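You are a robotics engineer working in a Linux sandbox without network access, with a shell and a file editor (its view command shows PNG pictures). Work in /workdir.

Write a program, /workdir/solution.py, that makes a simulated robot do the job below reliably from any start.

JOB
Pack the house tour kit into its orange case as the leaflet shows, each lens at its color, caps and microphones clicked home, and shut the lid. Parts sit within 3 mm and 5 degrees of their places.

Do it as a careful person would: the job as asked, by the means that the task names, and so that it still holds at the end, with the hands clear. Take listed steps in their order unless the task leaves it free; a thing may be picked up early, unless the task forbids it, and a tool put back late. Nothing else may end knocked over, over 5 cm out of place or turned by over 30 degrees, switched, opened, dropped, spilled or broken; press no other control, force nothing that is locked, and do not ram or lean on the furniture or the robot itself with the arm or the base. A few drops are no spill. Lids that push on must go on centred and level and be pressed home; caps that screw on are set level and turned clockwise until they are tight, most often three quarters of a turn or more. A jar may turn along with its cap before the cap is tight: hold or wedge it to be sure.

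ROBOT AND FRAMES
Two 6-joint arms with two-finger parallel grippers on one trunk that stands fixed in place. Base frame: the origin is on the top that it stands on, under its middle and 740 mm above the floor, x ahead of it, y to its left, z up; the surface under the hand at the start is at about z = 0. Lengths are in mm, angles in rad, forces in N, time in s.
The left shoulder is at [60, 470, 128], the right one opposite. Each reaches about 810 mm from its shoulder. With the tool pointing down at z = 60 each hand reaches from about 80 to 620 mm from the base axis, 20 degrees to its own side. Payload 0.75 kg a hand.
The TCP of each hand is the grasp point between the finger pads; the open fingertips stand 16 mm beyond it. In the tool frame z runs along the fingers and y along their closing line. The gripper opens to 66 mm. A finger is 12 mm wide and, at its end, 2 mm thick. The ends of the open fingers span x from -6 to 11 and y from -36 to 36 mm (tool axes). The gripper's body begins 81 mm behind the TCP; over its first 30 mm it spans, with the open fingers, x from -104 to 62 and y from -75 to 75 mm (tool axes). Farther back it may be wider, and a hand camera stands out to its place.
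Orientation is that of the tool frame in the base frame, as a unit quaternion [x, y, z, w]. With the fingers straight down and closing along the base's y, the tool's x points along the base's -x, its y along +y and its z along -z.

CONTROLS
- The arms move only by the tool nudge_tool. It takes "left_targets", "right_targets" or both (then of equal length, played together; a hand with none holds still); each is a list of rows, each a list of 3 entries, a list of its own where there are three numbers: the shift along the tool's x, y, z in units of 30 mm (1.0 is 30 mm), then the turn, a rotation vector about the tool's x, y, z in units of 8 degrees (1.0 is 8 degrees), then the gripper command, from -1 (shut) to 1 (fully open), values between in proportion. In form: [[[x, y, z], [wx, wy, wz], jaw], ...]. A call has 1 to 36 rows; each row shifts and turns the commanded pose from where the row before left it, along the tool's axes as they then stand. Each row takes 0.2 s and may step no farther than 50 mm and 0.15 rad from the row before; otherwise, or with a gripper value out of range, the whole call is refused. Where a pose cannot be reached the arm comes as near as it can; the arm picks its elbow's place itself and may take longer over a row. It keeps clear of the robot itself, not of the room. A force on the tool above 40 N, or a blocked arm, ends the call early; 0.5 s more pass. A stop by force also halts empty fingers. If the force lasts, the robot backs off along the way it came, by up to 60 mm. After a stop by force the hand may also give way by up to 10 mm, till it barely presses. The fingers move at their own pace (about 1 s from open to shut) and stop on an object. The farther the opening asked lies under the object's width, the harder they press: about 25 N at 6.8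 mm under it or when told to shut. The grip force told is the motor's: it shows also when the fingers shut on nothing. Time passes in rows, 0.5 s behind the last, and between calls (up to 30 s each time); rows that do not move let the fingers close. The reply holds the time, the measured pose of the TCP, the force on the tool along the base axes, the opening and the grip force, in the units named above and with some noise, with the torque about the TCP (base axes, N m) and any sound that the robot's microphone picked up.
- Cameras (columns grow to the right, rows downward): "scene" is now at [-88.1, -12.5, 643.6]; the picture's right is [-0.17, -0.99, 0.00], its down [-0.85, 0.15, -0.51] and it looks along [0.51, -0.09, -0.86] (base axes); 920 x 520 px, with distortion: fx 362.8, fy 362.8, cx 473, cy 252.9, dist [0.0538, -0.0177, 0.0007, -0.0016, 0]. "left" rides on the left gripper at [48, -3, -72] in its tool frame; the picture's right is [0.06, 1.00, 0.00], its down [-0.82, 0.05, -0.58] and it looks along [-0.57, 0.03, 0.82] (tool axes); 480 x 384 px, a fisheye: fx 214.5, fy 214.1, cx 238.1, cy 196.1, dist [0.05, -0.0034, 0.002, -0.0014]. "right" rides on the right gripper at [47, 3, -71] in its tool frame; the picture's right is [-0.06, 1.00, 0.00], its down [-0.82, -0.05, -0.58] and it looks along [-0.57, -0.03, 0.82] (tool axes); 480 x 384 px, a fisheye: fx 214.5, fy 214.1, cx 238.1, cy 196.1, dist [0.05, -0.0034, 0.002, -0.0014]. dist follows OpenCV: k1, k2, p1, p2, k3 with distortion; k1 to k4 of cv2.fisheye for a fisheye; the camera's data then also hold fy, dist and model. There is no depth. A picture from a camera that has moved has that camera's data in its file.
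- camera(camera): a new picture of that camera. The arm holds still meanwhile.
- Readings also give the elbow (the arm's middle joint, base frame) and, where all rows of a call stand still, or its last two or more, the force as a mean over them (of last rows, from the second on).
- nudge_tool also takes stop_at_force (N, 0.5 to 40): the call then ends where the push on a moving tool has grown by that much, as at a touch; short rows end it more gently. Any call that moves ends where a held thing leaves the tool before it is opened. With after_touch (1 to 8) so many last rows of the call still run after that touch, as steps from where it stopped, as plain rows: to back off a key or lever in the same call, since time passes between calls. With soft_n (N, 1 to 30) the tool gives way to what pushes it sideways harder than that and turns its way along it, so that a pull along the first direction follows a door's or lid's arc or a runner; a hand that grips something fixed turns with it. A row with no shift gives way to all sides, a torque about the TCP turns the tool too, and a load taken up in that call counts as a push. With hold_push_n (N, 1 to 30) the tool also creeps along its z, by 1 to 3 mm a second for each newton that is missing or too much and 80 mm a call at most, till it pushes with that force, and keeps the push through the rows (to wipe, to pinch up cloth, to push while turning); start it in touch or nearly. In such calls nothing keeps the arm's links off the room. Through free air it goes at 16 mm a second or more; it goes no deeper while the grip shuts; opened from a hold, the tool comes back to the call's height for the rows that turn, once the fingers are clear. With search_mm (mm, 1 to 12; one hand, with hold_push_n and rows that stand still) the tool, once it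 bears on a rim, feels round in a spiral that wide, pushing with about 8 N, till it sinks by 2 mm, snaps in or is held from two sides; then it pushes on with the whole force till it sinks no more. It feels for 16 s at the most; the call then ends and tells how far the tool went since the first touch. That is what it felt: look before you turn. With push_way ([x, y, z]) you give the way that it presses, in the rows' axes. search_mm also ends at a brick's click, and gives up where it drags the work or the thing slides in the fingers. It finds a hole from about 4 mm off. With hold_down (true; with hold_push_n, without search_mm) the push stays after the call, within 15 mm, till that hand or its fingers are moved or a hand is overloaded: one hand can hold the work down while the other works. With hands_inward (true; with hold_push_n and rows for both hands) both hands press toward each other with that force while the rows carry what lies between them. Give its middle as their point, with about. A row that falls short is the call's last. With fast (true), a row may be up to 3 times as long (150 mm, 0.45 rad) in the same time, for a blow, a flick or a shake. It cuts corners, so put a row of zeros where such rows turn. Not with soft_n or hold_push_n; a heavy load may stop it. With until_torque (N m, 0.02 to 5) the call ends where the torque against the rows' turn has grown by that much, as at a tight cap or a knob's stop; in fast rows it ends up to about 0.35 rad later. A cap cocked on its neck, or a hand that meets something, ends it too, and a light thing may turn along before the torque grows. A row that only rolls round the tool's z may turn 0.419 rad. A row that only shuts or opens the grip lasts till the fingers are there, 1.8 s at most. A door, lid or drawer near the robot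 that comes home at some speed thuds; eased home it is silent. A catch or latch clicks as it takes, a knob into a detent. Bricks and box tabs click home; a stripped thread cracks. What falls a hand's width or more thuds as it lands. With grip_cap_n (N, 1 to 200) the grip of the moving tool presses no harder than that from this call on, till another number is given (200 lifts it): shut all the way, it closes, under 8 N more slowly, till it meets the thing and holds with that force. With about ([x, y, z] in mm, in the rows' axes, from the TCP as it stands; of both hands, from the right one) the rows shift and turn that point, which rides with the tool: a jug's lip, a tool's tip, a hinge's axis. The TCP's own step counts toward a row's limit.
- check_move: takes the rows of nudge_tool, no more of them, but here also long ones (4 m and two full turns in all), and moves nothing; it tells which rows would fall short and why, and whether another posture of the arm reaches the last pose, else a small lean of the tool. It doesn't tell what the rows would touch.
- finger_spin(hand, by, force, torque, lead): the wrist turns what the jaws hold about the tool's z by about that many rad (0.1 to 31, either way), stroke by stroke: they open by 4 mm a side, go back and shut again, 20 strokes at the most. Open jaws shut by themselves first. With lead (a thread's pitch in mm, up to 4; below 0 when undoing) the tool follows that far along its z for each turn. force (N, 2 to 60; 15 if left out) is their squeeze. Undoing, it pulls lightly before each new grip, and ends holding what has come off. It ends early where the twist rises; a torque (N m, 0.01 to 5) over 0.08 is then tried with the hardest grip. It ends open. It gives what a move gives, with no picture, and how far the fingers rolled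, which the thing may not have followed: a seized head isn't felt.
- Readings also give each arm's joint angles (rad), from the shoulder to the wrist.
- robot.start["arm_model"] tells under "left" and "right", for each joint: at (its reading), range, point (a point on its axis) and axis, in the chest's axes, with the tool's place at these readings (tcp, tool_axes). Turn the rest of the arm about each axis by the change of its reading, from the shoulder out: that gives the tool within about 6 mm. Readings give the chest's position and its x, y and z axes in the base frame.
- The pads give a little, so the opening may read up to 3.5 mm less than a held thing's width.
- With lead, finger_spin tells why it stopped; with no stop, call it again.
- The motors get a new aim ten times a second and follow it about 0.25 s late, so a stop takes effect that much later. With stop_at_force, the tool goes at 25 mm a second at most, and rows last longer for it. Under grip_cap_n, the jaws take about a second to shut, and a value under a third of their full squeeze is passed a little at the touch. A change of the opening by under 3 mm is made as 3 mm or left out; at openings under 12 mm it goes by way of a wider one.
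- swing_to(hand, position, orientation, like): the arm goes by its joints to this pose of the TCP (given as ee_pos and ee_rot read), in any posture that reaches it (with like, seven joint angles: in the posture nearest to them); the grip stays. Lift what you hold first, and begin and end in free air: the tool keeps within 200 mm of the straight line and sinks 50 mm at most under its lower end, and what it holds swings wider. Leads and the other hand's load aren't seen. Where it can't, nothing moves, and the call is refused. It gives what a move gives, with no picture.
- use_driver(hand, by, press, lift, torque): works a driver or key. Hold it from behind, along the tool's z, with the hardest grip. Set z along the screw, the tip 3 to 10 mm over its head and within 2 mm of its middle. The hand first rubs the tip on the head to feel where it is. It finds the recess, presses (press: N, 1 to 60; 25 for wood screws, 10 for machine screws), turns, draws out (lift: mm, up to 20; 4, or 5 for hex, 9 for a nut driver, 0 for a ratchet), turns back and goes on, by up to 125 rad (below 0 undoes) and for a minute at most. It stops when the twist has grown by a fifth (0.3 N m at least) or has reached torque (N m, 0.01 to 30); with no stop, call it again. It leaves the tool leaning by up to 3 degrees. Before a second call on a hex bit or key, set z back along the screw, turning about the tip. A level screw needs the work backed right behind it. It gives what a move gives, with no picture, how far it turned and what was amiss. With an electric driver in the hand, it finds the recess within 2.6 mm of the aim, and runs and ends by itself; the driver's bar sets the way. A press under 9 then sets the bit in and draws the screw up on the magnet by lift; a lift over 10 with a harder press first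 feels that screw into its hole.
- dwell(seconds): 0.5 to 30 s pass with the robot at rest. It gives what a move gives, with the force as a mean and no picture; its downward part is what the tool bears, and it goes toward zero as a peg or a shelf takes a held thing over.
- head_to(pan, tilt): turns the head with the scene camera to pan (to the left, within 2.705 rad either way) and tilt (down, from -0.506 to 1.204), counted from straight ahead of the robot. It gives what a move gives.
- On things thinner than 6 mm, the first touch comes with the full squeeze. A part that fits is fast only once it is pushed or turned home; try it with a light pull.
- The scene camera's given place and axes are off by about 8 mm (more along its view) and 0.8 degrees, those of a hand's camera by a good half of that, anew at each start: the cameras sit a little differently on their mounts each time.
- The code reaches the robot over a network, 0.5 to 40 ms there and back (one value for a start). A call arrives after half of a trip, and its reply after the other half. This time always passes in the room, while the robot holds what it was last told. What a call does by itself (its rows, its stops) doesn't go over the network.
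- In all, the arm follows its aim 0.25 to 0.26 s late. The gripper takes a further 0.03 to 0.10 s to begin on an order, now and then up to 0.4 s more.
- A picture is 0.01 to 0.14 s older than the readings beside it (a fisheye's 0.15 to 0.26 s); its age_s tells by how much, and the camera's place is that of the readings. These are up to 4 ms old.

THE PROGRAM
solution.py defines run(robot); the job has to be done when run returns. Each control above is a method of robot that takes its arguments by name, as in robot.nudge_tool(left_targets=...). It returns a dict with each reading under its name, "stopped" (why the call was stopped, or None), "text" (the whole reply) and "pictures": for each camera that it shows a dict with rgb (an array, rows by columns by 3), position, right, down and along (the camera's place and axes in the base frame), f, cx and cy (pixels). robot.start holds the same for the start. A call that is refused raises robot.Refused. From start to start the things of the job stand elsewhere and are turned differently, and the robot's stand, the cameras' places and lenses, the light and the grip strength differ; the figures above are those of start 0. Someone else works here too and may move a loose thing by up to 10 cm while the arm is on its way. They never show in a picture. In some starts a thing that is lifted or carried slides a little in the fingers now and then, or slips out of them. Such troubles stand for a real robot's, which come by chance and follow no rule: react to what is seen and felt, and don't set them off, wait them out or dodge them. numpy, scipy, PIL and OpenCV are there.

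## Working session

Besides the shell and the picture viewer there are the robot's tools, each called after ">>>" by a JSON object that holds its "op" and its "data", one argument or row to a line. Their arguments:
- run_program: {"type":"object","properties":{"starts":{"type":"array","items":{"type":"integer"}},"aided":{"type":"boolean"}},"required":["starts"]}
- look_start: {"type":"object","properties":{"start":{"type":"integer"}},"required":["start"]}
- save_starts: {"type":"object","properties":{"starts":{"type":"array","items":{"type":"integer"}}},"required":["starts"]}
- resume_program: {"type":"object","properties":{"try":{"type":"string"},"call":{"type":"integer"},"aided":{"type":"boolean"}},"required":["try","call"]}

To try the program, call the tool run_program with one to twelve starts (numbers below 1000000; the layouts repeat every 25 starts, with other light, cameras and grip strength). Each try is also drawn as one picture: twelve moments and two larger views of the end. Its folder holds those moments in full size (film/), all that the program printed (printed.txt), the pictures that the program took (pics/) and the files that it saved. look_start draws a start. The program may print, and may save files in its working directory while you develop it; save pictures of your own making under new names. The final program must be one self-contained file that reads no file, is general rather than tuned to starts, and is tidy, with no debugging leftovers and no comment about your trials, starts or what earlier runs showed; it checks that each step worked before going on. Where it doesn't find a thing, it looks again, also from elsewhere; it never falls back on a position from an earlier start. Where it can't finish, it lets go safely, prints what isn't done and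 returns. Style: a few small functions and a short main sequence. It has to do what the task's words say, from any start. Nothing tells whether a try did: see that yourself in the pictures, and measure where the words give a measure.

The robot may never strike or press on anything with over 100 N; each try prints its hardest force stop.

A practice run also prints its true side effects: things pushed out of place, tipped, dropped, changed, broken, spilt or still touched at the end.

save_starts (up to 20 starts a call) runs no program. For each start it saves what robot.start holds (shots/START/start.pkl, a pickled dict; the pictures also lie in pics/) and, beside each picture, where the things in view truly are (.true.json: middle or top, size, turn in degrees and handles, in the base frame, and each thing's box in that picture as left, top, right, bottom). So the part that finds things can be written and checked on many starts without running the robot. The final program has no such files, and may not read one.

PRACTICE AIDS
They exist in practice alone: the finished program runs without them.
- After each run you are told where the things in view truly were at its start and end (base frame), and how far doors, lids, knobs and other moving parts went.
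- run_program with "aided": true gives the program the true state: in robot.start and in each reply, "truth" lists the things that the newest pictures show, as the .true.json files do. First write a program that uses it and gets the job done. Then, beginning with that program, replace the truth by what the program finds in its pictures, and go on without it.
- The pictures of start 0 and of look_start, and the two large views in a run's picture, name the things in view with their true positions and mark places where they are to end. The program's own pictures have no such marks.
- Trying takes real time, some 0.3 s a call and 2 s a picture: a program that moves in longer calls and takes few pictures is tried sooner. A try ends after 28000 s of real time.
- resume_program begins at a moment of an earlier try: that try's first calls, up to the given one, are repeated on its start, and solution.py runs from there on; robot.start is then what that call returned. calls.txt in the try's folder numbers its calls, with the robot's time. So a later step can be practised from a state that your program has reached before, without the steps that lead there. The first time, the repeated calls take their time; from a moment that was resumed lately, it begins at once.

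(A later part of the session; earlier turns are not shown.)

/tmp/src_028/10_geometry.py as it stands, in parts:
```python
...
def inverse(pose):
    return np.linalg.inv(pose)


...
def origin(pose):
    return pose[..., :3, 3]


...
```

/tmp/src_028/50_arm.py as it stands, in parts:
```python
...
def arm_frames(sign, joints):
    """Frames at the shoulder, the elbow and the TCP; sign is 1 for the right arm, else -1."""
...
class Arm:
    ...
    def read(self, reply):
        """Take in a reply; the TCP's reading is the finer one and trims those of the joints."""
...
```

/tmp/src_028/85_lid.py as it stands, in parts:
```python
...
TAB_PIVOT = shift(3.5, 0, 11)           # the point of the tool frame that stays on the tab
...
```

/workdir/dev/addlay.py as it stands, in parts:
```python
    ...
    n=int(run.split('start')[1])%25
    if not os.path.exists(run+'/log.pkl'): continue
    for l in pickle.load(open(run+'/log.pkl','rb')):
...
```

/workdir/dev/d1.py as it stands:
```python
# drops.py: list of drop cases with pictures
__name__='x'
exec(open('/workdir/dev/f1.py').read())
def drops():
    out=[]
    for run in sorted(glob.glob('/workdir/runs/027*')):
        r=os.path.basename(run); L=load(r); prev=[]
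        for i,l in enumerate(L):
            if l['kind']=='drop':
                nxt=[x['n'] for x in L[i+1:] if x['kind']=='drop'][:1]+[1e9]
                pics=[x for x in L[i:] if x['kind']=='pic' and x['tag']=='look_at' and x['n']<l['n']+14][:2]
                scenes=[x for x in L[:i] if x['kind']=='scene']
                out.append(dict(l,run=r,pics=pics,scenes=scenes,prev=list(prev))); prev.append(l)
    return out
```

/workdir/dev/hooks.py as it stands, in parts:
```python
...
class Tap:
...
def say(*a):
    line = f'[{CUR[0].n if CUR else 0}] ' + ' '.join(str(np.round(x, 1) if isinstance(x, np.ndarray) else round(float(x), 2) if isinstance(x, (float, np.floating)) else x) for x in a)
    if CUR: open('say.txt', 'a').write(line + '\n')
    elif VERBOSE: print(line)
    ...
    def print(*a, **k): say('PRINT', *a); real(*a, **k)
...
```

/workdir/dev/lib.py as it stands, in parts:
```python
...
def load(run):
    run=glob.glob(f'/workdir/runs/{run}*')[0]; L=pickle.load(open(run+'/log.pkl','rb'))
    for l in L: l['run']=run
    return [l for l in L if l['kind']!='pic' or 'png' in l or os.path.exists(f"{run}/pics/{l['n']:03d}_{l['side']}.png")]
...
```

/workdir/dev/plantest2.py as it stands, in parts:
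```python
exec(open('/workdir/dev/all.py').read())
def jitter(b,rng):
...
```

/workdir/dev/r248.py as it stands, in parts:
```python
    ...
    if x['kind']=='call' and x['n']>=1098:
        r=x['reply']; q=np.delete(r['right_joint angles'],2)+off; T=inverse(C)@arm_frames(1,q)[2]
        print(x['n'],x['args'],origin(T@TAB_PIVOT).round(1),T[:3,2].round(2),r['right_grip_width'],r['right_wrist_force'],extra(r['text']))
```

```bash
cd /workdir && cat src/10_geometry* src/20_shapes* src/60_calibration*; cat dev/ed.py dev/d6.py dev/log.sh
```

```text
"""Pack the house tour kit into its case as the leaflet shows, and shut the lid.

Lengths are in mm, angles in rad; a pose is a 4 x 4 matrix, in the base frame unless its name or
its comment says otherwise. The main sequence is at the end of the file.
"""
import collections
import contextlib
import copy
import itertools

import cv2
import numpy as np
from scipy.spatial.transform import Rotation

X, Y, Z = 0, 1, 2
DEG = np.pi / 180


class Setback(Exception):
    """A step did not work out; it may be tried again."""


class Failure(Exception):
    """The job cannot be finished."""


# ---------------------------------------------------------------- poses and fitting

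def turn(axis, angle):
    """The pose (or stack of poses) that turns by angle about a coordinate axis."""
    pose = np.broadcast_to(np.eye(4), np.shape(angle) + (4, 4)).copy()
    i, j = (axis + 1) % 3, (axis + 2) % 3
    pose[..., i, i] = pose[..., j, j] = np.cos(angle)
    pose[..., j, i] = np.sin(angle)
    pose[..., i, j] = -pose[..., j, i]
    return pose


def shift(x=0.0, y=0.0, z=0.0):
    """The pose (or stack of poses) that shifts by x, y, z."""
    pose = np.broadcast_to(np.eye(4), np.broadcast(x, y, z).shape + (4, 4)).copy()
    pose[..., X, 3], pose[..., Y, 3], pose[..., Z, 3] = x, y, z
    return pose


def twist(six):
    """The pose (or stack of poses) of a shift and a rotation vector."""
    six = np.asarray(six, float)
    pose = shift(six[..., 0], six[..., 1], six[..., 2])
    pose[..., :3, :3] = Rotation.from_rotvec(six[..., 3:]).as_matrix()
    return pose


def untwist(pose):
    return np.concatenate([pose[..., :3, 3], Rotation.from_matrix(pose[..., :3, :3]).as_rotvec()], -1)


def inverse(pose):
    return np.linalg.inv(pose)


def rotate(pose, vectors):
    return vectors @ np.swapaxes(pose[..., :3, :3], -1, -2)


def apply(pose, points):
    return rotate(pose, points) + pose[..., None, :3, 3]


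def level(pose):
    """The nearest pose that stands upright on the table."""
    return shift(*pose[:2, 3]) @ turn(Z, np.arctan2(pose[Y, X], pose[X, X]))


def origin(pose):
    return pose[..., :3, 3]


def length(vectors):
    return np.linalg.norm(vectors, axis=-1)


def unit(vectors):
    return vectors / (length(vectors)[..., None] + 1e-9)


def dot(a, b):
    return (a * b).sum(-1)


def grid(*axes):
    """All combinations of the values of the axes, one in each row."""
    return np.stack(np.meshgrid(*axes, indexing="ij"), -1).reshape(-1, len(axes)).astype(float)


def solve(misfit, spread, guess=None, outlier=2.0, rounds=4):
    """Robust least squares for values that are expected within spread of zero."""
    spread = np.asarray(spread, float)
    scaled = np.zeros(len(spread)) if guess is None else guess / np.maximum(spread, 1e-9)
    steps = np.eye(len(spread))
    for _ in range(rounds):
        now = misfit(scaled * spread)
        slope = np.stack([(misfit((scaled + 1e-3 * step) * spread) - now) / 1e-3 for step in steps], 1)
        weighted = slope.T / (1 + (now / outlier) ** 2)
        scaled = scaled - np.linalg.solve(weighted @ slope + steps, weighted @ now + scaled)
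    return scaled * spread
# ---------------------------------------------------------------- shapes

def rectangle(width, depth, x=0.0, y=0.0):
    return np.array([(-1, -1), (1, -1), (1, 1), (-1, 1)]) * (width / 2, depth / 2) + (x, y)


def circle(diameter, x=0.0, y=0.0):
    angles = np.arange(0, 360, 9 if diameter > 15 else 30) * DEG
    return np.c_[np.cos(angles), np.sin(angles)] * diameter / 2 + (x, y)


def bars(width, ys):
    return [grid(np.linspace(-width / 2, width / 2, 11), [y]) for y in ys]


def at_height(outline, z):
    return np.c_[outline, np.full(len(outline), z)]


def edge_samples(start, end, one_side, other_side, fillet=0.0, spacing=2.5):
    """Points along an edge; each with the edge's direction, its faces' normals and its fillet."""
    count = max(1, int(length(end - start) / spacing))
    points = start + np.outer((np.arange(count) + 0.7) / (count + 0.4), end - start)
    rest = np.r_[unit(end - start), one_side, other_side, fillet]
    return np.c_[points, np.tile(rest, (count, 1))]


class Prism:
    """A convex outline, drawn out from z = low to z = high of a frame, with rounded edges."""

    def __init__(self, outline, low, high, colour, fillet=0.0, frame=np.eye(4)):
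        self.colour, self.measures, self.frame = colour, (outline, low, high, colour, fillet), frame
        along = unit(np.roll(outline, -1, 0) - outline)
        out = np.c_[along[:, Y], -along[:, X]]
        before = np.roll(out, 1, 0)
        core = outline - fillet * (out + before) / (1 + dot(out, before))[:, None]
        self.corners = apply(frame, np.vstack([at_height(outline, low), at_height(outline, high)]))
        self.normals = rotate(frame, np.vstack([at_height(out, 0), (0, 0, -1), (0, 0, 1)]))
        self.reach = (self.corners @ self.normals.T).max(0)
        foot, top = (apply(frame, at_height(core, z)) for z in (low + fillet, high - fillet))
        sides, down, up = self.normals[:-2], self.normals[-2], self.normals[-1]
        edges = []
        for i in range(len(outline)):
            edges.append(edge_samples(top[i - 1], top[i], sides[i - 1], up, fillet))
            if high > low:
                edges.append(edge_samples(foot[i - 1], foot[i], sides[i - 1], down, fillet))
                edges.append(edge_samples(foot[i], top[i], sides[i - 1], sides[i], fillet))
        self.edges = np.vstack(edges)
        self.flat, self.round = high == low, len(outline) > 8
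        if self.flat:
            self.edges[:, 6:9] = up
        near, far = np.r_[outline.min(0), low], np.r_[outline.max(0), high]
        self.middle, self.half = frame @ shift(*(near + far) / 2), (far - near) / 2
        self.radius = self.half[X] if self.round else 0.0

    def placed(self, pose):
        return Prism(*self.measures, pose @ self.frame)

    def entry(self, points, eye, margin):
        """Where the sight from the eye (0) to each point (1) enters the prism, grown by margin; else inf."""
        rate = self.normals @ (points - eye).T + 1e-9
        crossing = (self.reach + margin - self.normals @ eye)[:, None] / rate
        enter = np.where(rate < 0, crossing, 0).max(0)
        return np.where(enter < np.where(rate > 0, crossing, np.inf).min(0), enter, np.inf)


def balls_in(low, high, radius):
    """Balls (x, y, z, radius) that fill a box."""
    axes = [np.linspace(a + radius, b - radius, 1 + int(np.ceil((b - a - 2 * radius) / (1.4 * radius))))
            for a, b in zip(low, high)]
    return grid(*axes, [radius])


def mark(outline, z, colour, frame=np.eye(4)):
    """A flat patch on a face that looks along the frame's z."""
    return Prism(outline, z, z, colour, frame=frame)


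class Stripe:
    """A stripe on a face that looks along the frame's z, by three lines: before it, on it and beyond it."""

    def __init__(self, lines, z, frame=np.eye(4)):
        self.lines, self.normal = apply(frame, np.array([at_height(line, z) for line in lines])), frame[:3, Z]


class Shape:
    """Prisms and the flat marks on them."""

    def __init__(self, *prisms):
        self.prisms = prisms
        self.solids = [prism for prism in prisms if not prism.flat]
        self.edges = np.vstack([prism.edges for prism in prisms])
        corners = np.vstack([prism.corners for prism in prisms])
        self.corners, self.low, self.high = corners, corners.min(0), corners.max(0)

    def hides(self, points, eye, margin):
        return np.any([np.zeros(len(points))] + [solid.entry(points, eye, margin) < 1 for solid in self.solids], 0)

    def first_met(self, points, eye):
        """Which prism the sight from the eye through each of the points meets first; -1 for none."""
        entries = np.array([prism.entry(points, eye, 0.02 * i * prism.flat) for i, prism in enumerate(self.prisms)])
        return np.where(np.isfinite(entries).any(0), entries.argmin(0), -1)

    def outline(self, eye):
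        """Points on the edges that show from the eye, and the edges' directions, shortened where they are soft."""
        core, along, one, other, fillet = np.split(self.edges, [3, 6, 9, 12], 1)
        sight = unit(eye - core)
        facing = np.c_[dot(one, sight), dot(other, sight)]
        contour = (facing.min(1) < 0) & (facing.max(1) > 0)
        crease = (facing.min(1) > 0.15) & (abs(dot(one, other) - 0.25) < 0.5)
        marked = (facing.min(1) > 0.25) & (dot(one, other) > 0.999)
        grazing = unit(np.cross(along, sight))
        grazing *= np.sign(dot(grazing, one + other))[:, None]
        points = core + fillet * np.where(contour[:, None], grazing, unit(one + other))
        shown = np.flatnonzero(contour | crease | marked)
        shown = shown[~self.hides(points[shown], eye, -0.6)]
        return points[shown], (along / (1 + 2 * fillet * crease[:, None]))[shown]


def corner_shift(shape, pose, other):
    """How far a shape's corners lie apart, at the most, between two poses."""
    return length(apply(pose, shape.corners) - apply(other, shape.corners)).max()


class Body:
    """A shape at a pose."""

    def __init__(self, name, shape, pose=None):
        self.name, self.shape, self.pose = name, shape, pose

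    def hides(self, points, eye, margin=1.5):
        local = apply(inverse(self.pose), np.vstack([points, eye]))
        return self.shape.hides(local[:-1], local[-1], margin)
# ---------------------------------------------------------------- calibration

ANY_WAY = (20, 20, 15, 0.08, 0.08, 0.08)


def finger_outline(opening):
    edges = np.vstack([edge_samples(*ends, np.zeros(3), np.zeros(3), spacing=1.5) for ends in FINGER_EDGES])
    points = finger_points(edges[:, :3], opening).reshape(-1, 3)
    return points, np.vstack([edges[:, 3:6], edges[:, 3:6] * (1, -1, 1)])


class FingerView:
    """A hand camera's picture as evidence of where the camera sits on the hand."""

    def __init__(self, picture, opening):
        self.picture = picture
        self.points, self.along = finger_outline(opening)

    def seen_from(self, mount):
        """The fingers' edge points and directions, placed as the picture would see them."""
        placed = self.picture.pose @ inverse(mount)
        return apply(placed, self.points), rotate(placed, self.along)

    def match(self, mount, reach):
        self.found, self.normal, self.strength = self.picture.nearest_edges(*self.seen_from(mount), reach)
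        return self

    def gaps(self, mount):
        pixels = self.picture.project(self.seen_from(mount)[0])
        return dot(pixels - self.found, self.normal) * np.minimum(self.strength / 8, 1)


def fit_mount(views, mount):
    """The camera's pose on the hand that puts the fingers where the views show them."""
    shifts = grid(np.arange(-10, 11), np.arange(-10, 11), np.arange(-18, 19, 2))
    mounts = mount @ shift(*shifts.T)
    contrast = sum(view.picture.contrast(*(each[:, ::5] for each in view.seen_from(mounts)), masked=False)
                   for view in views)
    six = np.r_[shifts[contrast.argmax()], 0, 0, 0]
    for reach in (4, 3, 2, 2):
        for view in views:
            view.match(mount @ twist(six), reach)
        six = solve(lambda six: np.concatenate([view.gaps(mount @ twist(six)) for view in views]),
                    (5, 5, 8, 0.006, 0.006, 0.006), six, 0.5)
    return mount @ twist(six)


def see_foam(picture, case_pose, blockers):
    """The case's pose according to a picture of its foam, and how well the picture bears it out."""
    pivot, steps = case_pose @ shift(z=FOAM), np.arange(-30, 31, 4)
    twists = grid(steps, steps, (-20, -10, 0, 10, 20), [0], [0], np.arange(-7.5, 8, 2.5) * DEG)
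    guess = search_edges(picture, FOAM_TOP, case_pose, pivot, twists, blockers)
    return fit_edges(picture, FOAM_TOP, case_pose, pivot, ANY_WAY, blockers, guess, (6, 5, 4, 3, 3, 2, 2))


def adjust(arms, case, sightings):
    """Fit the joints' offsets, the cameras' mounts and the case's pose to the sightings.

    A sighting is an arm, its readings, the case's pose in the camera's frame and a FingerView.
    """
    def unpack(values):
        mounts = [arm.mount @ twist(six) for arm, six in zip(arms, values[12:24].reshape(2, 6))]
        return values[:12].reshape(2, 6), mounts, case.pose @ shift(*values[24:26]) @ turn(Z, values[26])

    def misfit(values):
        offsets, mounts, case_pose = unpack(values)
        gaps = []
        for arm, readings, seen, fingers in sightings:
            i = arms.index(arm)
            camera = arm_frames(arm.sign, readings + offsets[i])[2] @ mounts[i]
            gaps += [untwist(inverse(case_pose) @ camera @ seen) / (0.4, 0.4, 0.6, 0.003, 0.003, 0.002),
                     fingers.gaps(mounts[i]) / 1.5]
        return np.concatenate(gaps)

    spread = np.r_[[0.015, 0.015, 0.015, 0.05, 0.05, 0.05] * 2, [1, 1, 1, 0.006, 0.006, 0.006] * 2, 20, 20, 0.05]
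    values = np.r_[arms[0].offsets, arms[1].offsets, np.zeros(15)]
    for outlier in (np.inf, 3.0):
        values = solve(misfit, spread, values, outlier, 3)
    worst = abs(misfit(values)).max()
    offsets, mounts, case.pose = unpack(values)
    for arm, own_offsets, mount in zip(arms, offsets, mounts):
        arm.offsets, arm.mount = own_offsets, mount
    return worst
def sub(f,a,b,n=1):
    import glob
    f=glob.glob('/workdir/src/'+f+'*')[0] if '/' not in f else f
    s=open(f).read(); assert s.count(a)>=1,(f,a); assert n==0 or s.count(a)==n,(f,a,s.count(a)); open(f,'w').write(s.replace(a,b))
def cut(f,a,b,new):
    import glob
    f=glob.glob('/workdir/src/'+f+'*')[0] if '/' not in f else f
    s=open(f).read(); i=s.index(a); j=len(s) if b is None else s.index(b,i+1); open(f,'w').write(s[:i]+new+s[j:])
exec(open('/workdir/dev/d1.py').read())
from multiprocessing import Pool; __name__='__main__'
D=pickle.load(open('/tmp/strays.pkl','rb'))
def one(i):
    d=D[i]; V=[]
    for pd,filled,loose,c in d['views']:
        p=Picture.__new__(Picture); p.__dict__.update(pd); b=Bench.__new__(Bench); b.filled=[PLACES[i] for i in filled]
        V.append(NewEdges(p,[Body('f',b.filled_foam,np.eye(4)),Body('l',LID,lid_pose(np.eye(4),LID_OPEN))]+[Body(n,KN[n].shape,T) for n,T in loose]))
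    if len(V)<2: return ''
    k=KN[d['name']]; t0=time.time(); q,pose=match_stray(V,[p for p in PLACES if p.kind is k][0]); e=apply(pose,k.centre[None])[0]-c; t1=time.time()-t0
    B=bench_of(int(d['tag'][:3])%25); B.filled=b.filled; part=Part(k,q,B.case.pose@pose)
    try:
        m=fetching_move(B,part,FOAM); T=part.pose@m.grip; s=f"{m.arm.side} lean {lean_of(T)/DEG:.0f} op {m.opening:.0f} pinch {origin(T@AT_PINCH)-part.centre} low {apply(m.target,k.shape.corners)[:,2].min():.1f}"
    except Setback as x: s=str(x)
    return f"{i} {k.name[:7]} q{q:.2f} {t1:.0f}s err {e.round()} tilt {d['tilt']} z{c[2]:.0f} {s}"
with Pool(2) as pool: print('\n'.join(r for r in pool.map(one,eval(sys.argv[1]),1) if r))
#!/bin/bash
# log.sh RUN FROM TO [level]  : level 0 = main lines, 2 = all
f=$(ls -d /workdir/runs/$1*|head -1)/say.txt
awk -v a=$2 -v b=$3 -v l=${4:-0} '{n=substr($1,2)+0; if(n>=a&&n<=b){ s=$0; sub(/^\[[0-9]+\] /,"",s); match(s,/^ */); if(RLENGTH<=l){gsub(/ +/," ");gsub(/\[ /,"[");gsub(/\. /," ");gsub(/\.\]/,"]"); print substr($0,1,230)}}}' $f
```

```bash
cd /workdir && ls runs | tail -15; f=$(ls -d runs/029_start248*|head -1); tail -60 $f/say.txt | cut -c1-200 | sed 's/  */ /g'; grep -h "lid end\|PRESSED\|lowest" runs/028*/say.txt runs/029*/say.txt | grep -v PRESSED | cut -c1-100 | sed 's/  */ /g' | paste - - 
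```

```text
028_start215
028_start217
028_start219
029_start227
029_start231
029_start232
029_start236
029_start237
029_start238
029_start241
029_start243
029_start245
029_start246
029_start247
029_start248
[1047] sink 15.4 [ 0.3 -0.7 -15. ] 0.4 
[1049] grip 13.8 13.0 [ 0.2 0.1 -0.1 -0. -0.1 -0.4]
[1052] case 0 0.85 [0. 0.9 0.4]
[1052] case 9 0.85 [0. 0.9 0.4]
[1054] case 0 0.82 [-0.1 0.3 -0.2]
[1054] case 9 0.82 [-0.1 0.3 -0.2]
[1055] home [0.6 0.8 1. ]
[1056] home [-0.1 -1. 0. ]
[1057] home [0.7 0.5 0.6]
[1058] home [ 0.9 -0.2 0.1]
[1059] home [ 0.2 0.2 -0.3]
[1059] OFFER (0, 0) [-0.2 0.2 4.7 -0. -0.1 -0.3] T -1.0 0.5 z21.0 yaw 0 tilt 0
[1060] sink 2.5 [-0.1 -0.3 -2.8] 0.5 
[1061] sink 5.0 [-0.1 -0.2 -5.2] 0.0 
[1062] sink 7.5 [ 0.1 -0.1 -7.4] -0.3 
[1063] sink 10.0 [ 0.2 -0.3 -7.8] 9.1 
[1063] MISSED [ 0.1 0.4 -3.1 -0. -0.1 0.2] T -1.0 0.5 z13.0 yaw 0 tilt 0
[1066] case 0 0.81 [0.1 0.2 0.2]
[1066] case 9 0.81 [0.1 0.2 0.2]
[1067] home [-0.2 -0.2 -0.4]
[1067] OFFER (0, 0) [ 0.3 -0.2 4.6 -0.1 -0. -0.2] T -1.0 0.5 z21.0 yaw 0 tilt 0
[1068] sink 2.5 [ 0. 0.2 -3.4] 0.5 
[1069] sink 5.0 [-0.5 -0.6 -5.7] 0.6 
[1070] sink 7.5 [-0.1 -0.3 -8.3] 5.0 
[1071] sink 10.0 [-0.1 -0.3 -8.4] 10.9 
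[1071] MISSED [ 0.5 -0.2 -3.8 -0.1 -0. -0.2] T -1.0 0.5 z13.0 yaw 0 tilt 0
[1074] case 0 0.84 [-0.1 -0.1 0. ]
[1074] case 9 0.84 [-0.1 -0.1 0. ]
[1075] home [ 0. -1.6 -1.4]
[1076] home [ 0.1 -0.5 -1.3]
[1076] OFFER (1.2, 0) [ 1.7 0.2 3.7 -0. -0.2 0.2] T 0.0 0.6 z20.0 yaw 0 tilt 0
[1077] sink 2.5 [ 0.2 0.2 -2.1] -0.2 
[1078] sink 5.0 [ 0.2 0.4 -4.3] -0.4 
[1079] sink 7.5 [ 0.1 0.2 -6.6] -1.4 
[1080] sink 10.0 [ 0.1 -0. -8.5] -0.2 
[1081] sink 12.5 [ 0.1 -0.3 -11.8] -0.9 
[1082] sink 15.0 [ -0.1 -0.1 -15.1] -1.1 
[1083] sink 17.5 [ -0. 0.1 -17.4] -1.0 
[1084] sink 20.0 [ -0.1 -0.6 -19.3] 2.0 
[1085] sink 22.4 [ 0.1 -0.3 -19.4] 4.4 
[1086] sink 24.7 [ 0.7 0.5 -19.4] 9.9 
[1086] IN [ 1. 0.9 -15.7 0.2 0.2 -0.1] T -0.1 1.6 z1.0 yaw 0 tilt 1
[1087] HEARD heard: snap
[1087] sink 2.5 [-0.1 -0.3 -0.9] 11.7 heard: snap
[1087] BOTTOM -2.6 True T 0.0 0.6 z0.0 yaw 0 tilt 0
[1089] lowest 3 9.56 right
[1093] lid 0.67 [-0.1 -0.2 -1.5]
[1094] home [-0.2 1.3 -0.9]
[1095] sink 4.0 [-0.2 0. -7.1] 1.2 
[1096] sink 6.0 [-0.1 -0.2 -8.2] 1.1 
[1097] sink 7.2 [ -0. -0.4 -10.2] 1.6 
[1100] lid [ 2.1 -0.4 -2.1] 59.8
[1101] lid [ 5.6 -0.7 1.6] 59.8
[1102] lid [ 3.4 -1.1 0.7] 59.8
[1103] sink 2.5 [-0.1 0.2 -1.7] -0.5 
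[1104] sink 5.0 [-0.7 -0.1 -5.1] -1.4 
[1105] HEARD heard: click
[1105] sink 7.5 [-0.9 0.1 -7.7] -0.8 heard: click
[1105] lid end [ 0.7 -97. 59.1] 59.8
[1108] HEARD heard: click
[735] lowest 3 8.46 right	[750] lid end [ -0.3 -100.2 58.2] 59.9
[643] lowest 3 7.88 left	[659] lid end [ -1. -96.9 59.6] 59.8
[741] lowest 3 9.14 right	[757] lid end [ 0. -101.1 57.8] 60.1
[860] lowest 3 4.73 left	[875] lid end [ 0.6 -98.7 58.5] 59.7
[664] lowest 3 9.12 left	[682] lid end [ 1. -102.6 57.5] 59.8
[843] lowest 3 6.93 right	[858] lid end [ 0.2 -100.3 59.2] 59.7
[959] lowest 3 8.7 left	[976] lid end [ 0.7 -103.2 57. ] 59.8
[749] lowest 3 7.67 right	[765] lid end [ 0.5 -102.4 58.4] 59.8
[667] lowest 3 8.96 right	[682] lid end [ -0.6 -97.9 57.8] 59.8
[631] lowest 3 9.24 right	[647] lid end [ -1. -100.6 57.3] 59.8
[645] lowest 3 8.21 right	[662] lid end [ 1.3 -101.4 56.6] 60.1
[760] lowest 3 5.15 left	[774] lid end [ 0.4 -97.3 59.4] 59.6
[1498] lowest 3 8.67 left	[1519] lid end [ 3. -98.1 63.9] 53.8
[1611] lowest 3 7.35 left	[1631] lid end [ -0.2 -99.7 57.2] 59.7
[1072] lowest 3 8.49 left	[1092] lid end [ -1.4 -99.2 59.3] 59.8
[1231] lowest 3 7.55 left	[1247] lid end [ -0. -101.4 59.3] 59.9
[1258] lowest 3 8.29 right	[1275] lid end [ 0.3 -101.9 57.8] 59.8
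[1723] lowest 3 7.7 right	[1473] lowest 3 5.99 right
[1489] lid end [ 0.5 -101.2 57. ] 59.7	[1130] lowest 3 8.48 right
[1149] lid end [ 0.1 -99.8 66.2] 60.0	[1481] lowest 3 6.02 right
[1496] lid end [ 0.2 -101.3 59. ] 59.7	[1172] lowest 3 6.54 left
[1188] lid end [ -0.1 -101.6 60.1] 59.8	[1089] lowest 3 9.56 right
[1105] lid end [ 0.7 -97. 59.1] 59.8	
```

```bash
cd /workdir && cat > dev/lidend.py <<'E'
exec(open('/workdir/dev/all.py').read())
import glob,pickle,re
for d in sorted(glob.glob('/workdir/runs/02[89]*')):
    try: L=pickle.load(open(d+'/log.pkl','rb'))
    except Exception as e: continue
    s=open(d+'/say.txt').read(); m=re.findall(r'\[(\d+)\] lid end',s); side=re.findall(r'lowest \d+ \S+ (\w+)',s)
    if not m: continue
    n=int(m[-1]); side=side[-1]; pics=[e for e in L if e['kind']=='pic']; C=pics[-1]['state']['case']; off=[e for e in L if e['kind']=='aim' and e['side']==side][-1]['off']
    out=[]
    for e in L:
        if e['kind']=='call' and n<=e['n']<=n+3 and side+'_joint angles' in e['reply']:
            r=e['reply']; T=arm_frames(1 if side=='right' else -1,np.delete(r[side+'_joint angles'],2)+off)[2]; P=inverse(C)@T@TAB_PIVOT
            if e['n']==n: out.append(f"lean {P[:3,2].round(2)}")
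            if e['n']<=n+2: out.append(f"{origin(P).round(1)} w{r[side+'_grip_width']:.0f} f{(inverse(C)[:3,:3]@np.array(r[side+'_wrist_force'])).round()}")
    print(d[-3:],re.sub(' +',' ',' | '.join(out)))
E
OMP_NUM_THREADS=1 python3 dev/lidend.py
```

```text
200 lean [ 0. -0.13 -0.99] | [ -0.3 -100. 57.9] w60 f[-2. -1. 2.] | [ 0.5 -100.2 56. ] w66 f[-0. 0. 1.] | [ 3. -102.4 84.3] w66 f[-1. 0. -3.]
201 lean [-0. 0.13 -0.99] | [ -0.9 -96.8 59.8] w60 f[ 0. -0. 1.] | [ -0.6 -98.4 58.7] w66 f[-1. -0. 0.] | [ 0.1 -100.2 89.2] w66 f[ 0. 1. -1.]
203 lean [-0.01 0.5 -0.87] | [ -0.3 -100.8 58.1] w60 f[-0. -4. 1.] | [ 1.4 -100. 58.5] w66 f[ 2. -0. 1.] | [ 2.2 -99.5 92.1] w66 f[-0. 1. -3.]
204 lean [-0.01 0. -1. ] | [ 1. -98.4 58.5] w60 f[-1. 1. 1.] | [ -0.8 -101.4 56. ] w66 f[ 1. -1. 1.] | [ -0.7 -102.8 84.5] w66 f[ 2. 0. -2.]
205 lean [ 0. 0.49 -0.87] | [ 1.2 -102.7 57.4] w60 f[ 3. -8. 4.] | [ 1.9 -102.9 56.5] w66 f[ 0. -2. -1.] | [ -0. -102.8 90.9] w66 f[-0. 1. -3.]
208 lean [ 0. -0.01 -1. ] | [ 0.2 -100.3 58.9] w60 f[-0. -1. 1.] | [ 0.3 -100.4 58.6] w66 f[ 1. -0. 1.] | [ -0.6 -100.5 89.8] w66 f[-1. 0. -1.]
209 lean [ 0. -0.13 -0.99] | [ 0.7 -102.9 56.5] w60 f[4. 1. 2.] | [ -1.1 -100.6 55.1] w66 f[-1. -1. -0.] | [ -3.8 -101.1 83.1] w66 f[ 0. 0. -1.]
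210 lean [ 0. 0.25 -0.97] | [ 0.8 -102.6 57.7] w60 f[ 3. -4. 1.] | [ -0.3 -102.6 57.8] w66 f[ 1. -1. 1.] | [ -2.6 -102.1 89.9] w66 f[ 1. 0. -1.]
214 lean [-0. 0. -1.] | [ -0.7 -97.6 57.4] w60 f[-1. 3. 2.] | [ -1.8 -103.9 57.4] w66 f[ 1. -0. 1.] | [ -2.1 -112. 84.1] w66 f[-0. 1. -2.]
215 lean [-0. 0.25 -0.97] | [ -1. -101. 56.7] w60 f[ 2. -2. 0.] | [ -1.2 -100.9 57. ] w66 f[ 1. -0. -1.] | [ -2. -101.5 87.7] w66 f[-1. 0. -3.]
217 lean [-0. 0.38 -0.93] | [ 1.8 -101.9 55.8] w60 f[ 3. -3. 2.] | [ 1.8 -101.9 55.8] w66 f[1. 1. 0.] | [ 3.1 -102.4 88. ] w66 f[-1. 1. -2.]
219 lean [ 0. -0.12 -0.99] | [ -0.3 -97.5 59.9] w60 f[1. 1. 1.] | [ -2.4 -97.7 57.3] w66 f[0. 6. 0.] | [ -8.4 -96.8 77.3] w66 f[ 0. 2. -1.]
227 lean [ 0.02 -0.12 -0.99] | [ 2.9 -97.6 63.9] w54 f[-6. -8. 27.] | [ 4.9 -102.8 53.4] w66 f[ 2. -3. 13.] | [ 2.1 -103.5 80.3] w66 f[ 1. 1. -2.]
231 lean [ 0. 0. -1.] | [ -0.3 -99.6 57.2] w60 f[-1. 0. 1.] | [ -0.3 -100.5 55.4] w66 f[-1. -1. -1.] | [ 1.2 -104.9 86.6] w66 f[ 1. 1. -3.]
232 lean [ 0. 0.26 -0.97] | [ -1.4 -99.3 58.9] w60 f[-6. -3. 18.] | [ -1.6 -101.1 48.5] w66 f[-1. 0. 1.] | [ -2.4 -104.9 77.4] w66 f[-0. -1. -1.]
236 lean [ 0. 0.26 -0.97] | [ 0. -101.4 59.1] w60 f[-3. -1. -0.] | [ 0.1 -101.6 57.7] w66 f[-2. 0. 0.] | [ 1.2 -103.2 88.6] w66 f[ 1. 1. -2.]
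237 lean [ 0. -0.14 -0.99] | [ -0. -102.1 57.8] w60 f[-1. -2. 1.] | [ 0.7 -99.5 56.9] w66 f[-0. 0. 2.] | [ 3.3 -97.5 87.6] w66 f[-0. -0. -2.]
241 lean [ 0. 0.12 -0.99] | [ 0.9 -101.4 56.5] w60 f[ 1. -2. 2.] | [ 0.5 -100.6 56.6] w66 f[0. 1. 0.] | [ -0.2 -101.4 89.3] w66 f[-1. 1. -2.]
243 lean [-0.01 0.27 -0.96] | [ 0. -100.4 65.6] w60 f[ 4. -4. 17.] | [ 0.1 -100.3 66.2] w66 f[ 1. -0. -1.] | [ 1.3 -100. 96.1] w66 f[-0. 1. -2.]
245 lean [ 0.01 -0. -1. ] | [ 0.3 -101. 58.7] w60 f[ 0. -0. 1.] | [ 0.2 -99.6 58.7] w66 f[ 0. -0. 2.] | [ -0. -98.4 88.8] w66 f[-2. -1. -3.]
246 lean [-0. -0. -1.] | [ -0.2 -101. 59.8] w60 f[ 2. -2. 1.] | [ -0.4 -100.4 59. ] w66 f[ 1. -1. 1.] | [ -1.3 -99.5 87.4] w66 f[ 0. -0. -2.]
248 lean [-0. 0.01 -1. ] | [ 0.7 -97.3 58.5] w60 f[-8. 3. 0.] | [ 2.9 -100.9 55.9] w66 f[2. 1. 1.] | [ 4. -101.8 84.3] w66 f[-4. 2. -4.]
```

```bash
cd /workdir && grep -n "MOVE light" runs/029_start227/say.txt | head -5; n=$(grep "MOVE light" runs/029_start227/say.txt | tail -1 | sed 's/\[\([0-9]*\)\].*/\1/'); dev/log.sh 029_start227 $n $((n+110)) 0 | cut -c1-150 | head -50; python3 dev/st2.py 028 029 | tail -30; grep -h "survey" runs/029_start2{27,32,38,43}/say.txt | tail -50 | awk '{print $1,$3}' | paste -s
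```

```text
98:[127] MOVE light right 22.0 via 0 267.6
117:[151] MOVE light right 22.0 packs 0 302.5
[151] MOVE light right 22.0 packs 0 302.5
[154] examine 0.79 4.6 E 2 1 -1 y-0
[163] grip 22.0 21.1 [-0.4 -0.6 0.5 -0.1 -0.2 0.1]
[169] OFFER (0, 0) [-0 -0.2 2.2 0.1 -0.2 0 ] T 1.7 0.0 z32.0 yaw 0 tilt 0
[173] MISSED [-0.8 -0.2 -5.5 -0 0.1 -0.2] T 1.7 0.0 z23.0 yaw 0 tilt 3
[178] OFFER (0, 0) [0.2 -0.2 5.7 0 0.1 -0.1] T 3.0 -0.5 z34.0 yaw 0 tilt 3
[186] MISSED [-2.8 0.6 -7.7 0.1 0.7 -0.2] T 1.3 1.0 z19.0 yaw 0 tilt 6
[194] OFFER (1.2, 0) [-1.1 0.6 5.2 0 -0 -0.3] T 2.6 0.4 z32.0 yaw 0 tilt 7
[201] MISSED [-3.3 0.6 -9.8 0 0.6 0.1] T 0.4 0.6 z16.0 yaw 0 tilt 9
[208] OFFER (-1.2, 0) [1.3 -0.4 7.1 -0 0.1 0.2] T 5.2 -0.8 z33.0 yaw 0 tilt 10
[217] MISSED [-2.7 0.7 -12.5 0.2 0.9 0.1] T 2.6 0.4 z11.0 yaw 0 tilt 15
[227] OFFER (0, 1.2) [-0.2 -2.7 6.3 -0.1 -0.1 -0.1] T 4.6 -2.1 z29.0 yaw 0 tilt 16
[230] MISSED [-1.4 -2.4 2.3 -0.1 0.3 0 ] T 3.7 -2.4 z26.0 yaw 0 tilt 15
[234] OFFER (0, -1.2) [0.3 1.1 7.5 -0 0.1 0.1] T 4.5 1.1 z31.0 yaw 0 tilt 15
[247] IN [-3.9 0.4 -17 0 1.3 -0.2] T 2.6 0.4 z5.0 yaw 0 tilt 21
[250] BOTTOM 5.2 False T 1.3 1.0 z-1.0 yaw 0 tilt 27
[253] SITS 0.62 [2.8 -0.2 6.1] T 1.3 1.0 z-1.0 yaw 0 tilt 27
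[260] PRESSED 16.27 False
[261] PRINT Setback: the light does not go home.
blue 227 [672] first -2.1,0.5 t1 | -1/0 in
red 227 [831] first 4.9,2.5 t0 | -1/3 -2/6 -2/6 -1/6 -1/6 -1/6 -2/7 -1/8 oes not go in.
microphone 227 [1444] first 0.6,0.1 t0 | -5/0 -4/0 -4/0 -4/0 in
tripod 231 [101] first 3.7,0.0 t90 | 1/90 0/90 0/90 -0/90 -0/90 0/90 0/90 -5/90 oes not go in.
tripod 231 [219] first 3.7,-1.0 t90 | -4/90 -4/90 -5/90 -5/90 -1/90 -5/90 -2/90 -5/90 oes not go in.
tripod 231 [339] first 2.7,0.0 t90 |  in
camera 231 [432] first 0.0,0.5 t1 | -2/1 in
charger 231 [1096] first -1.0,-1.0 t0 | 0/1 -0/1 -0/1 in
microphone 231 [1384] first 0.5,0.0 t0 | -2/0 -2/1 -1/0 -1/0 -1/0 -0/0 -1/0 -0/0 oes not go in.
microphone 231 [1504] first -1.5,0.0 t0 | 0/0 1/0 -0/0 1/0 0/0 0/0 4/0 4/0 oes not go in.
battery 232 [271] first 0.1,0.8 t4 |  in
cap 232 [832] first 1.2,0.9 t4 |  in
tripod 236 [78] first 2.9,-1.1 t178 | -4/172 -6/170 -6/170 -6/170 1/179 1/179 1/179 -1/178 oes not go in.
tripod 236 [201] first 3.8,-0.0 t178 |  in
light 236 [452] first 2.7,-0.7 t11 | -2/11 -3/11 -3/11 -2/11 2/0 3/1 in
battery 236 [688] first -0.3,0.1 t0 | -2/0 in
red 238 [932] first 2.1,-3.1 t7 | -0/8 -1/10 -2/12 -1/12 -1/13 -0/13 -1/14 -0/14 oes not go in.
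tripod 241 [65] first 1.9,0.6 t1 | 0/1 in
light 241 [276] first -3.2,-1.6 t3 | -2/3 -2/3 -2/3 -3/4 -3/5 -3/5 -3/5 -3/5 oes not go in.
blue 241 [707] first -1.2,-4.0 t12 | -4/12 -5/12 -5/12 -5/12 -4/12 -4/12 -6/13 -4/12 oes not go in.
red 241 [937] first -0.5,3.0 t1 | -2/1 in
camera 243 [153] first -0.8,-0.1 t0 | -3/0 in
green 245 [560] first -0.0,0.6 t0 | -3/0 in
charger 245 [967] first 0.6,0.7 t0 | -5/0 -5/0 -0/0 -6/1 -2/3 -4/3 -3/4 -5/4 oes not go in.
charger 245 [1077] first 0.6,0.7 t1 | -5/1 -5/1 -1/1 -6/2 -2/2 -0/0 0/0 -5/0 oes not go in.
charger 245 [1182] first 0.1,-0.6 t1 | -4/1 -4/1 -4/1 -4/1 -5/0 -5/1 1/1 0/1 oes not go in.
charger 245 [1283] first 0.6,0.7 t0 | -4/0 -4/0 1/0 -4/1 -4/1 1/0 0/0 1/0 oes not go in.
charger 245 [1391] first -0.3,0.3 t1 | -1/1 -5/0 -0/1 -5/0 -5/1 -1/0 -4/5 -6/5 oes not go in.
microphone 246 [1032] first -0.3,-0.5 t1 | -3/1 -2/1 -2/0 -2/0 -2/0 -2/0 -1/0 -2/0 oes not go in.
[('cap', 2.2, 'True', -1.0, 4, '203', '[504]'), ('cap', 0.2, 'True', -1.0, 3, '203', '[571]'), ('battery', 3.0, 'False', 0.0, 0, '204', '[254]'), ('tripod', 1.6, 'False', 2.0, 1, '205', '[88]'), ('light', 0.4, 'False', 1.0, 3, '208', '[193]'), ('tripod', 1.2, 'False', 0.0, 4, '209', '[120]'), ('cap', 0.2, 'True', -1.0, 4, '215', '[403]'), ('charger', 2.1, 'False', 2.0, 0, '217', '[496]'), ('tripod', -0.9, 'False', 0.0, 90, '219', '[113]'), ('light', 5.2, 'False', -1.0, 27, '227', '[250]'), ('tripod', -1.3, 'False', 0.0, 90, '231', '[349]'), ('cap', 0.8, 'True', -1.0, 4, '231', '[1009]'), ('battery', 7.4, 'False', 0.0, 3, '232', '[287]'), ('cap', 1.9, 'True', -2.0, 9, '232', '[718]'), ('tripod', 1.9, 'False', 0.0, 180, '236', '[211]'), ('light', 2.9, 'False', 0.0, 1, '236', '[536]'), ('battery', 0.5, 'False', 2.0, 0, '236', '[713]'), ('charger', 1.4, 'False', 2.0, 0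, '236', '[1004]'), ('battery', 1.6, 'False', 0.0, 0, '238', '[450]'), ('light', 4.2, 'False', 0.0, 0, '243', '[213]'), ('cap', 0.2, 'True', -1.0, 3, '245', '[787]'), ('battery', 1.8, 'False', 0.0, 1, '248', '[231]')]
[635] 0.89	[715] 0.88	[740] 0.88	[853] 0.88	[877] 0.88	[1003] 0.88	[1104] 0.88	[1135] 0.89	[1169] 0.89	[1214] 0.89	[1215] 0.89	[1262] 0.89	[1263] 0.89	[1312] 0.89	[1313] 0.89	[1361] 0.89	[1362] 0.89	[1428] 0.89	[1531] 0.89	[1617] 0.89	[1636] 0.89	[1637] 0.89	[1665] 0.89	[1666] 0.89	[1693] 0.89	[1694] 0.89	[1744] 0.73	[1749] 0.73	[1754] 0.73	[97] 0.89	[249] 0.89	[388] 0.89	[412] 0.89	[423] 0.89	[469] 0.89	[490] 0.89	[502] 0.89	[538] 0.89	[560] 0.89	[571] 0.89	[623] 0.89	[634] 0.89	[685] 0.89	[697] 0.89	[749] 0.89	[905] 0.9	[1023] 0.9	[1166] 0.78	[1181] 0.78	[1196] 0.78
```

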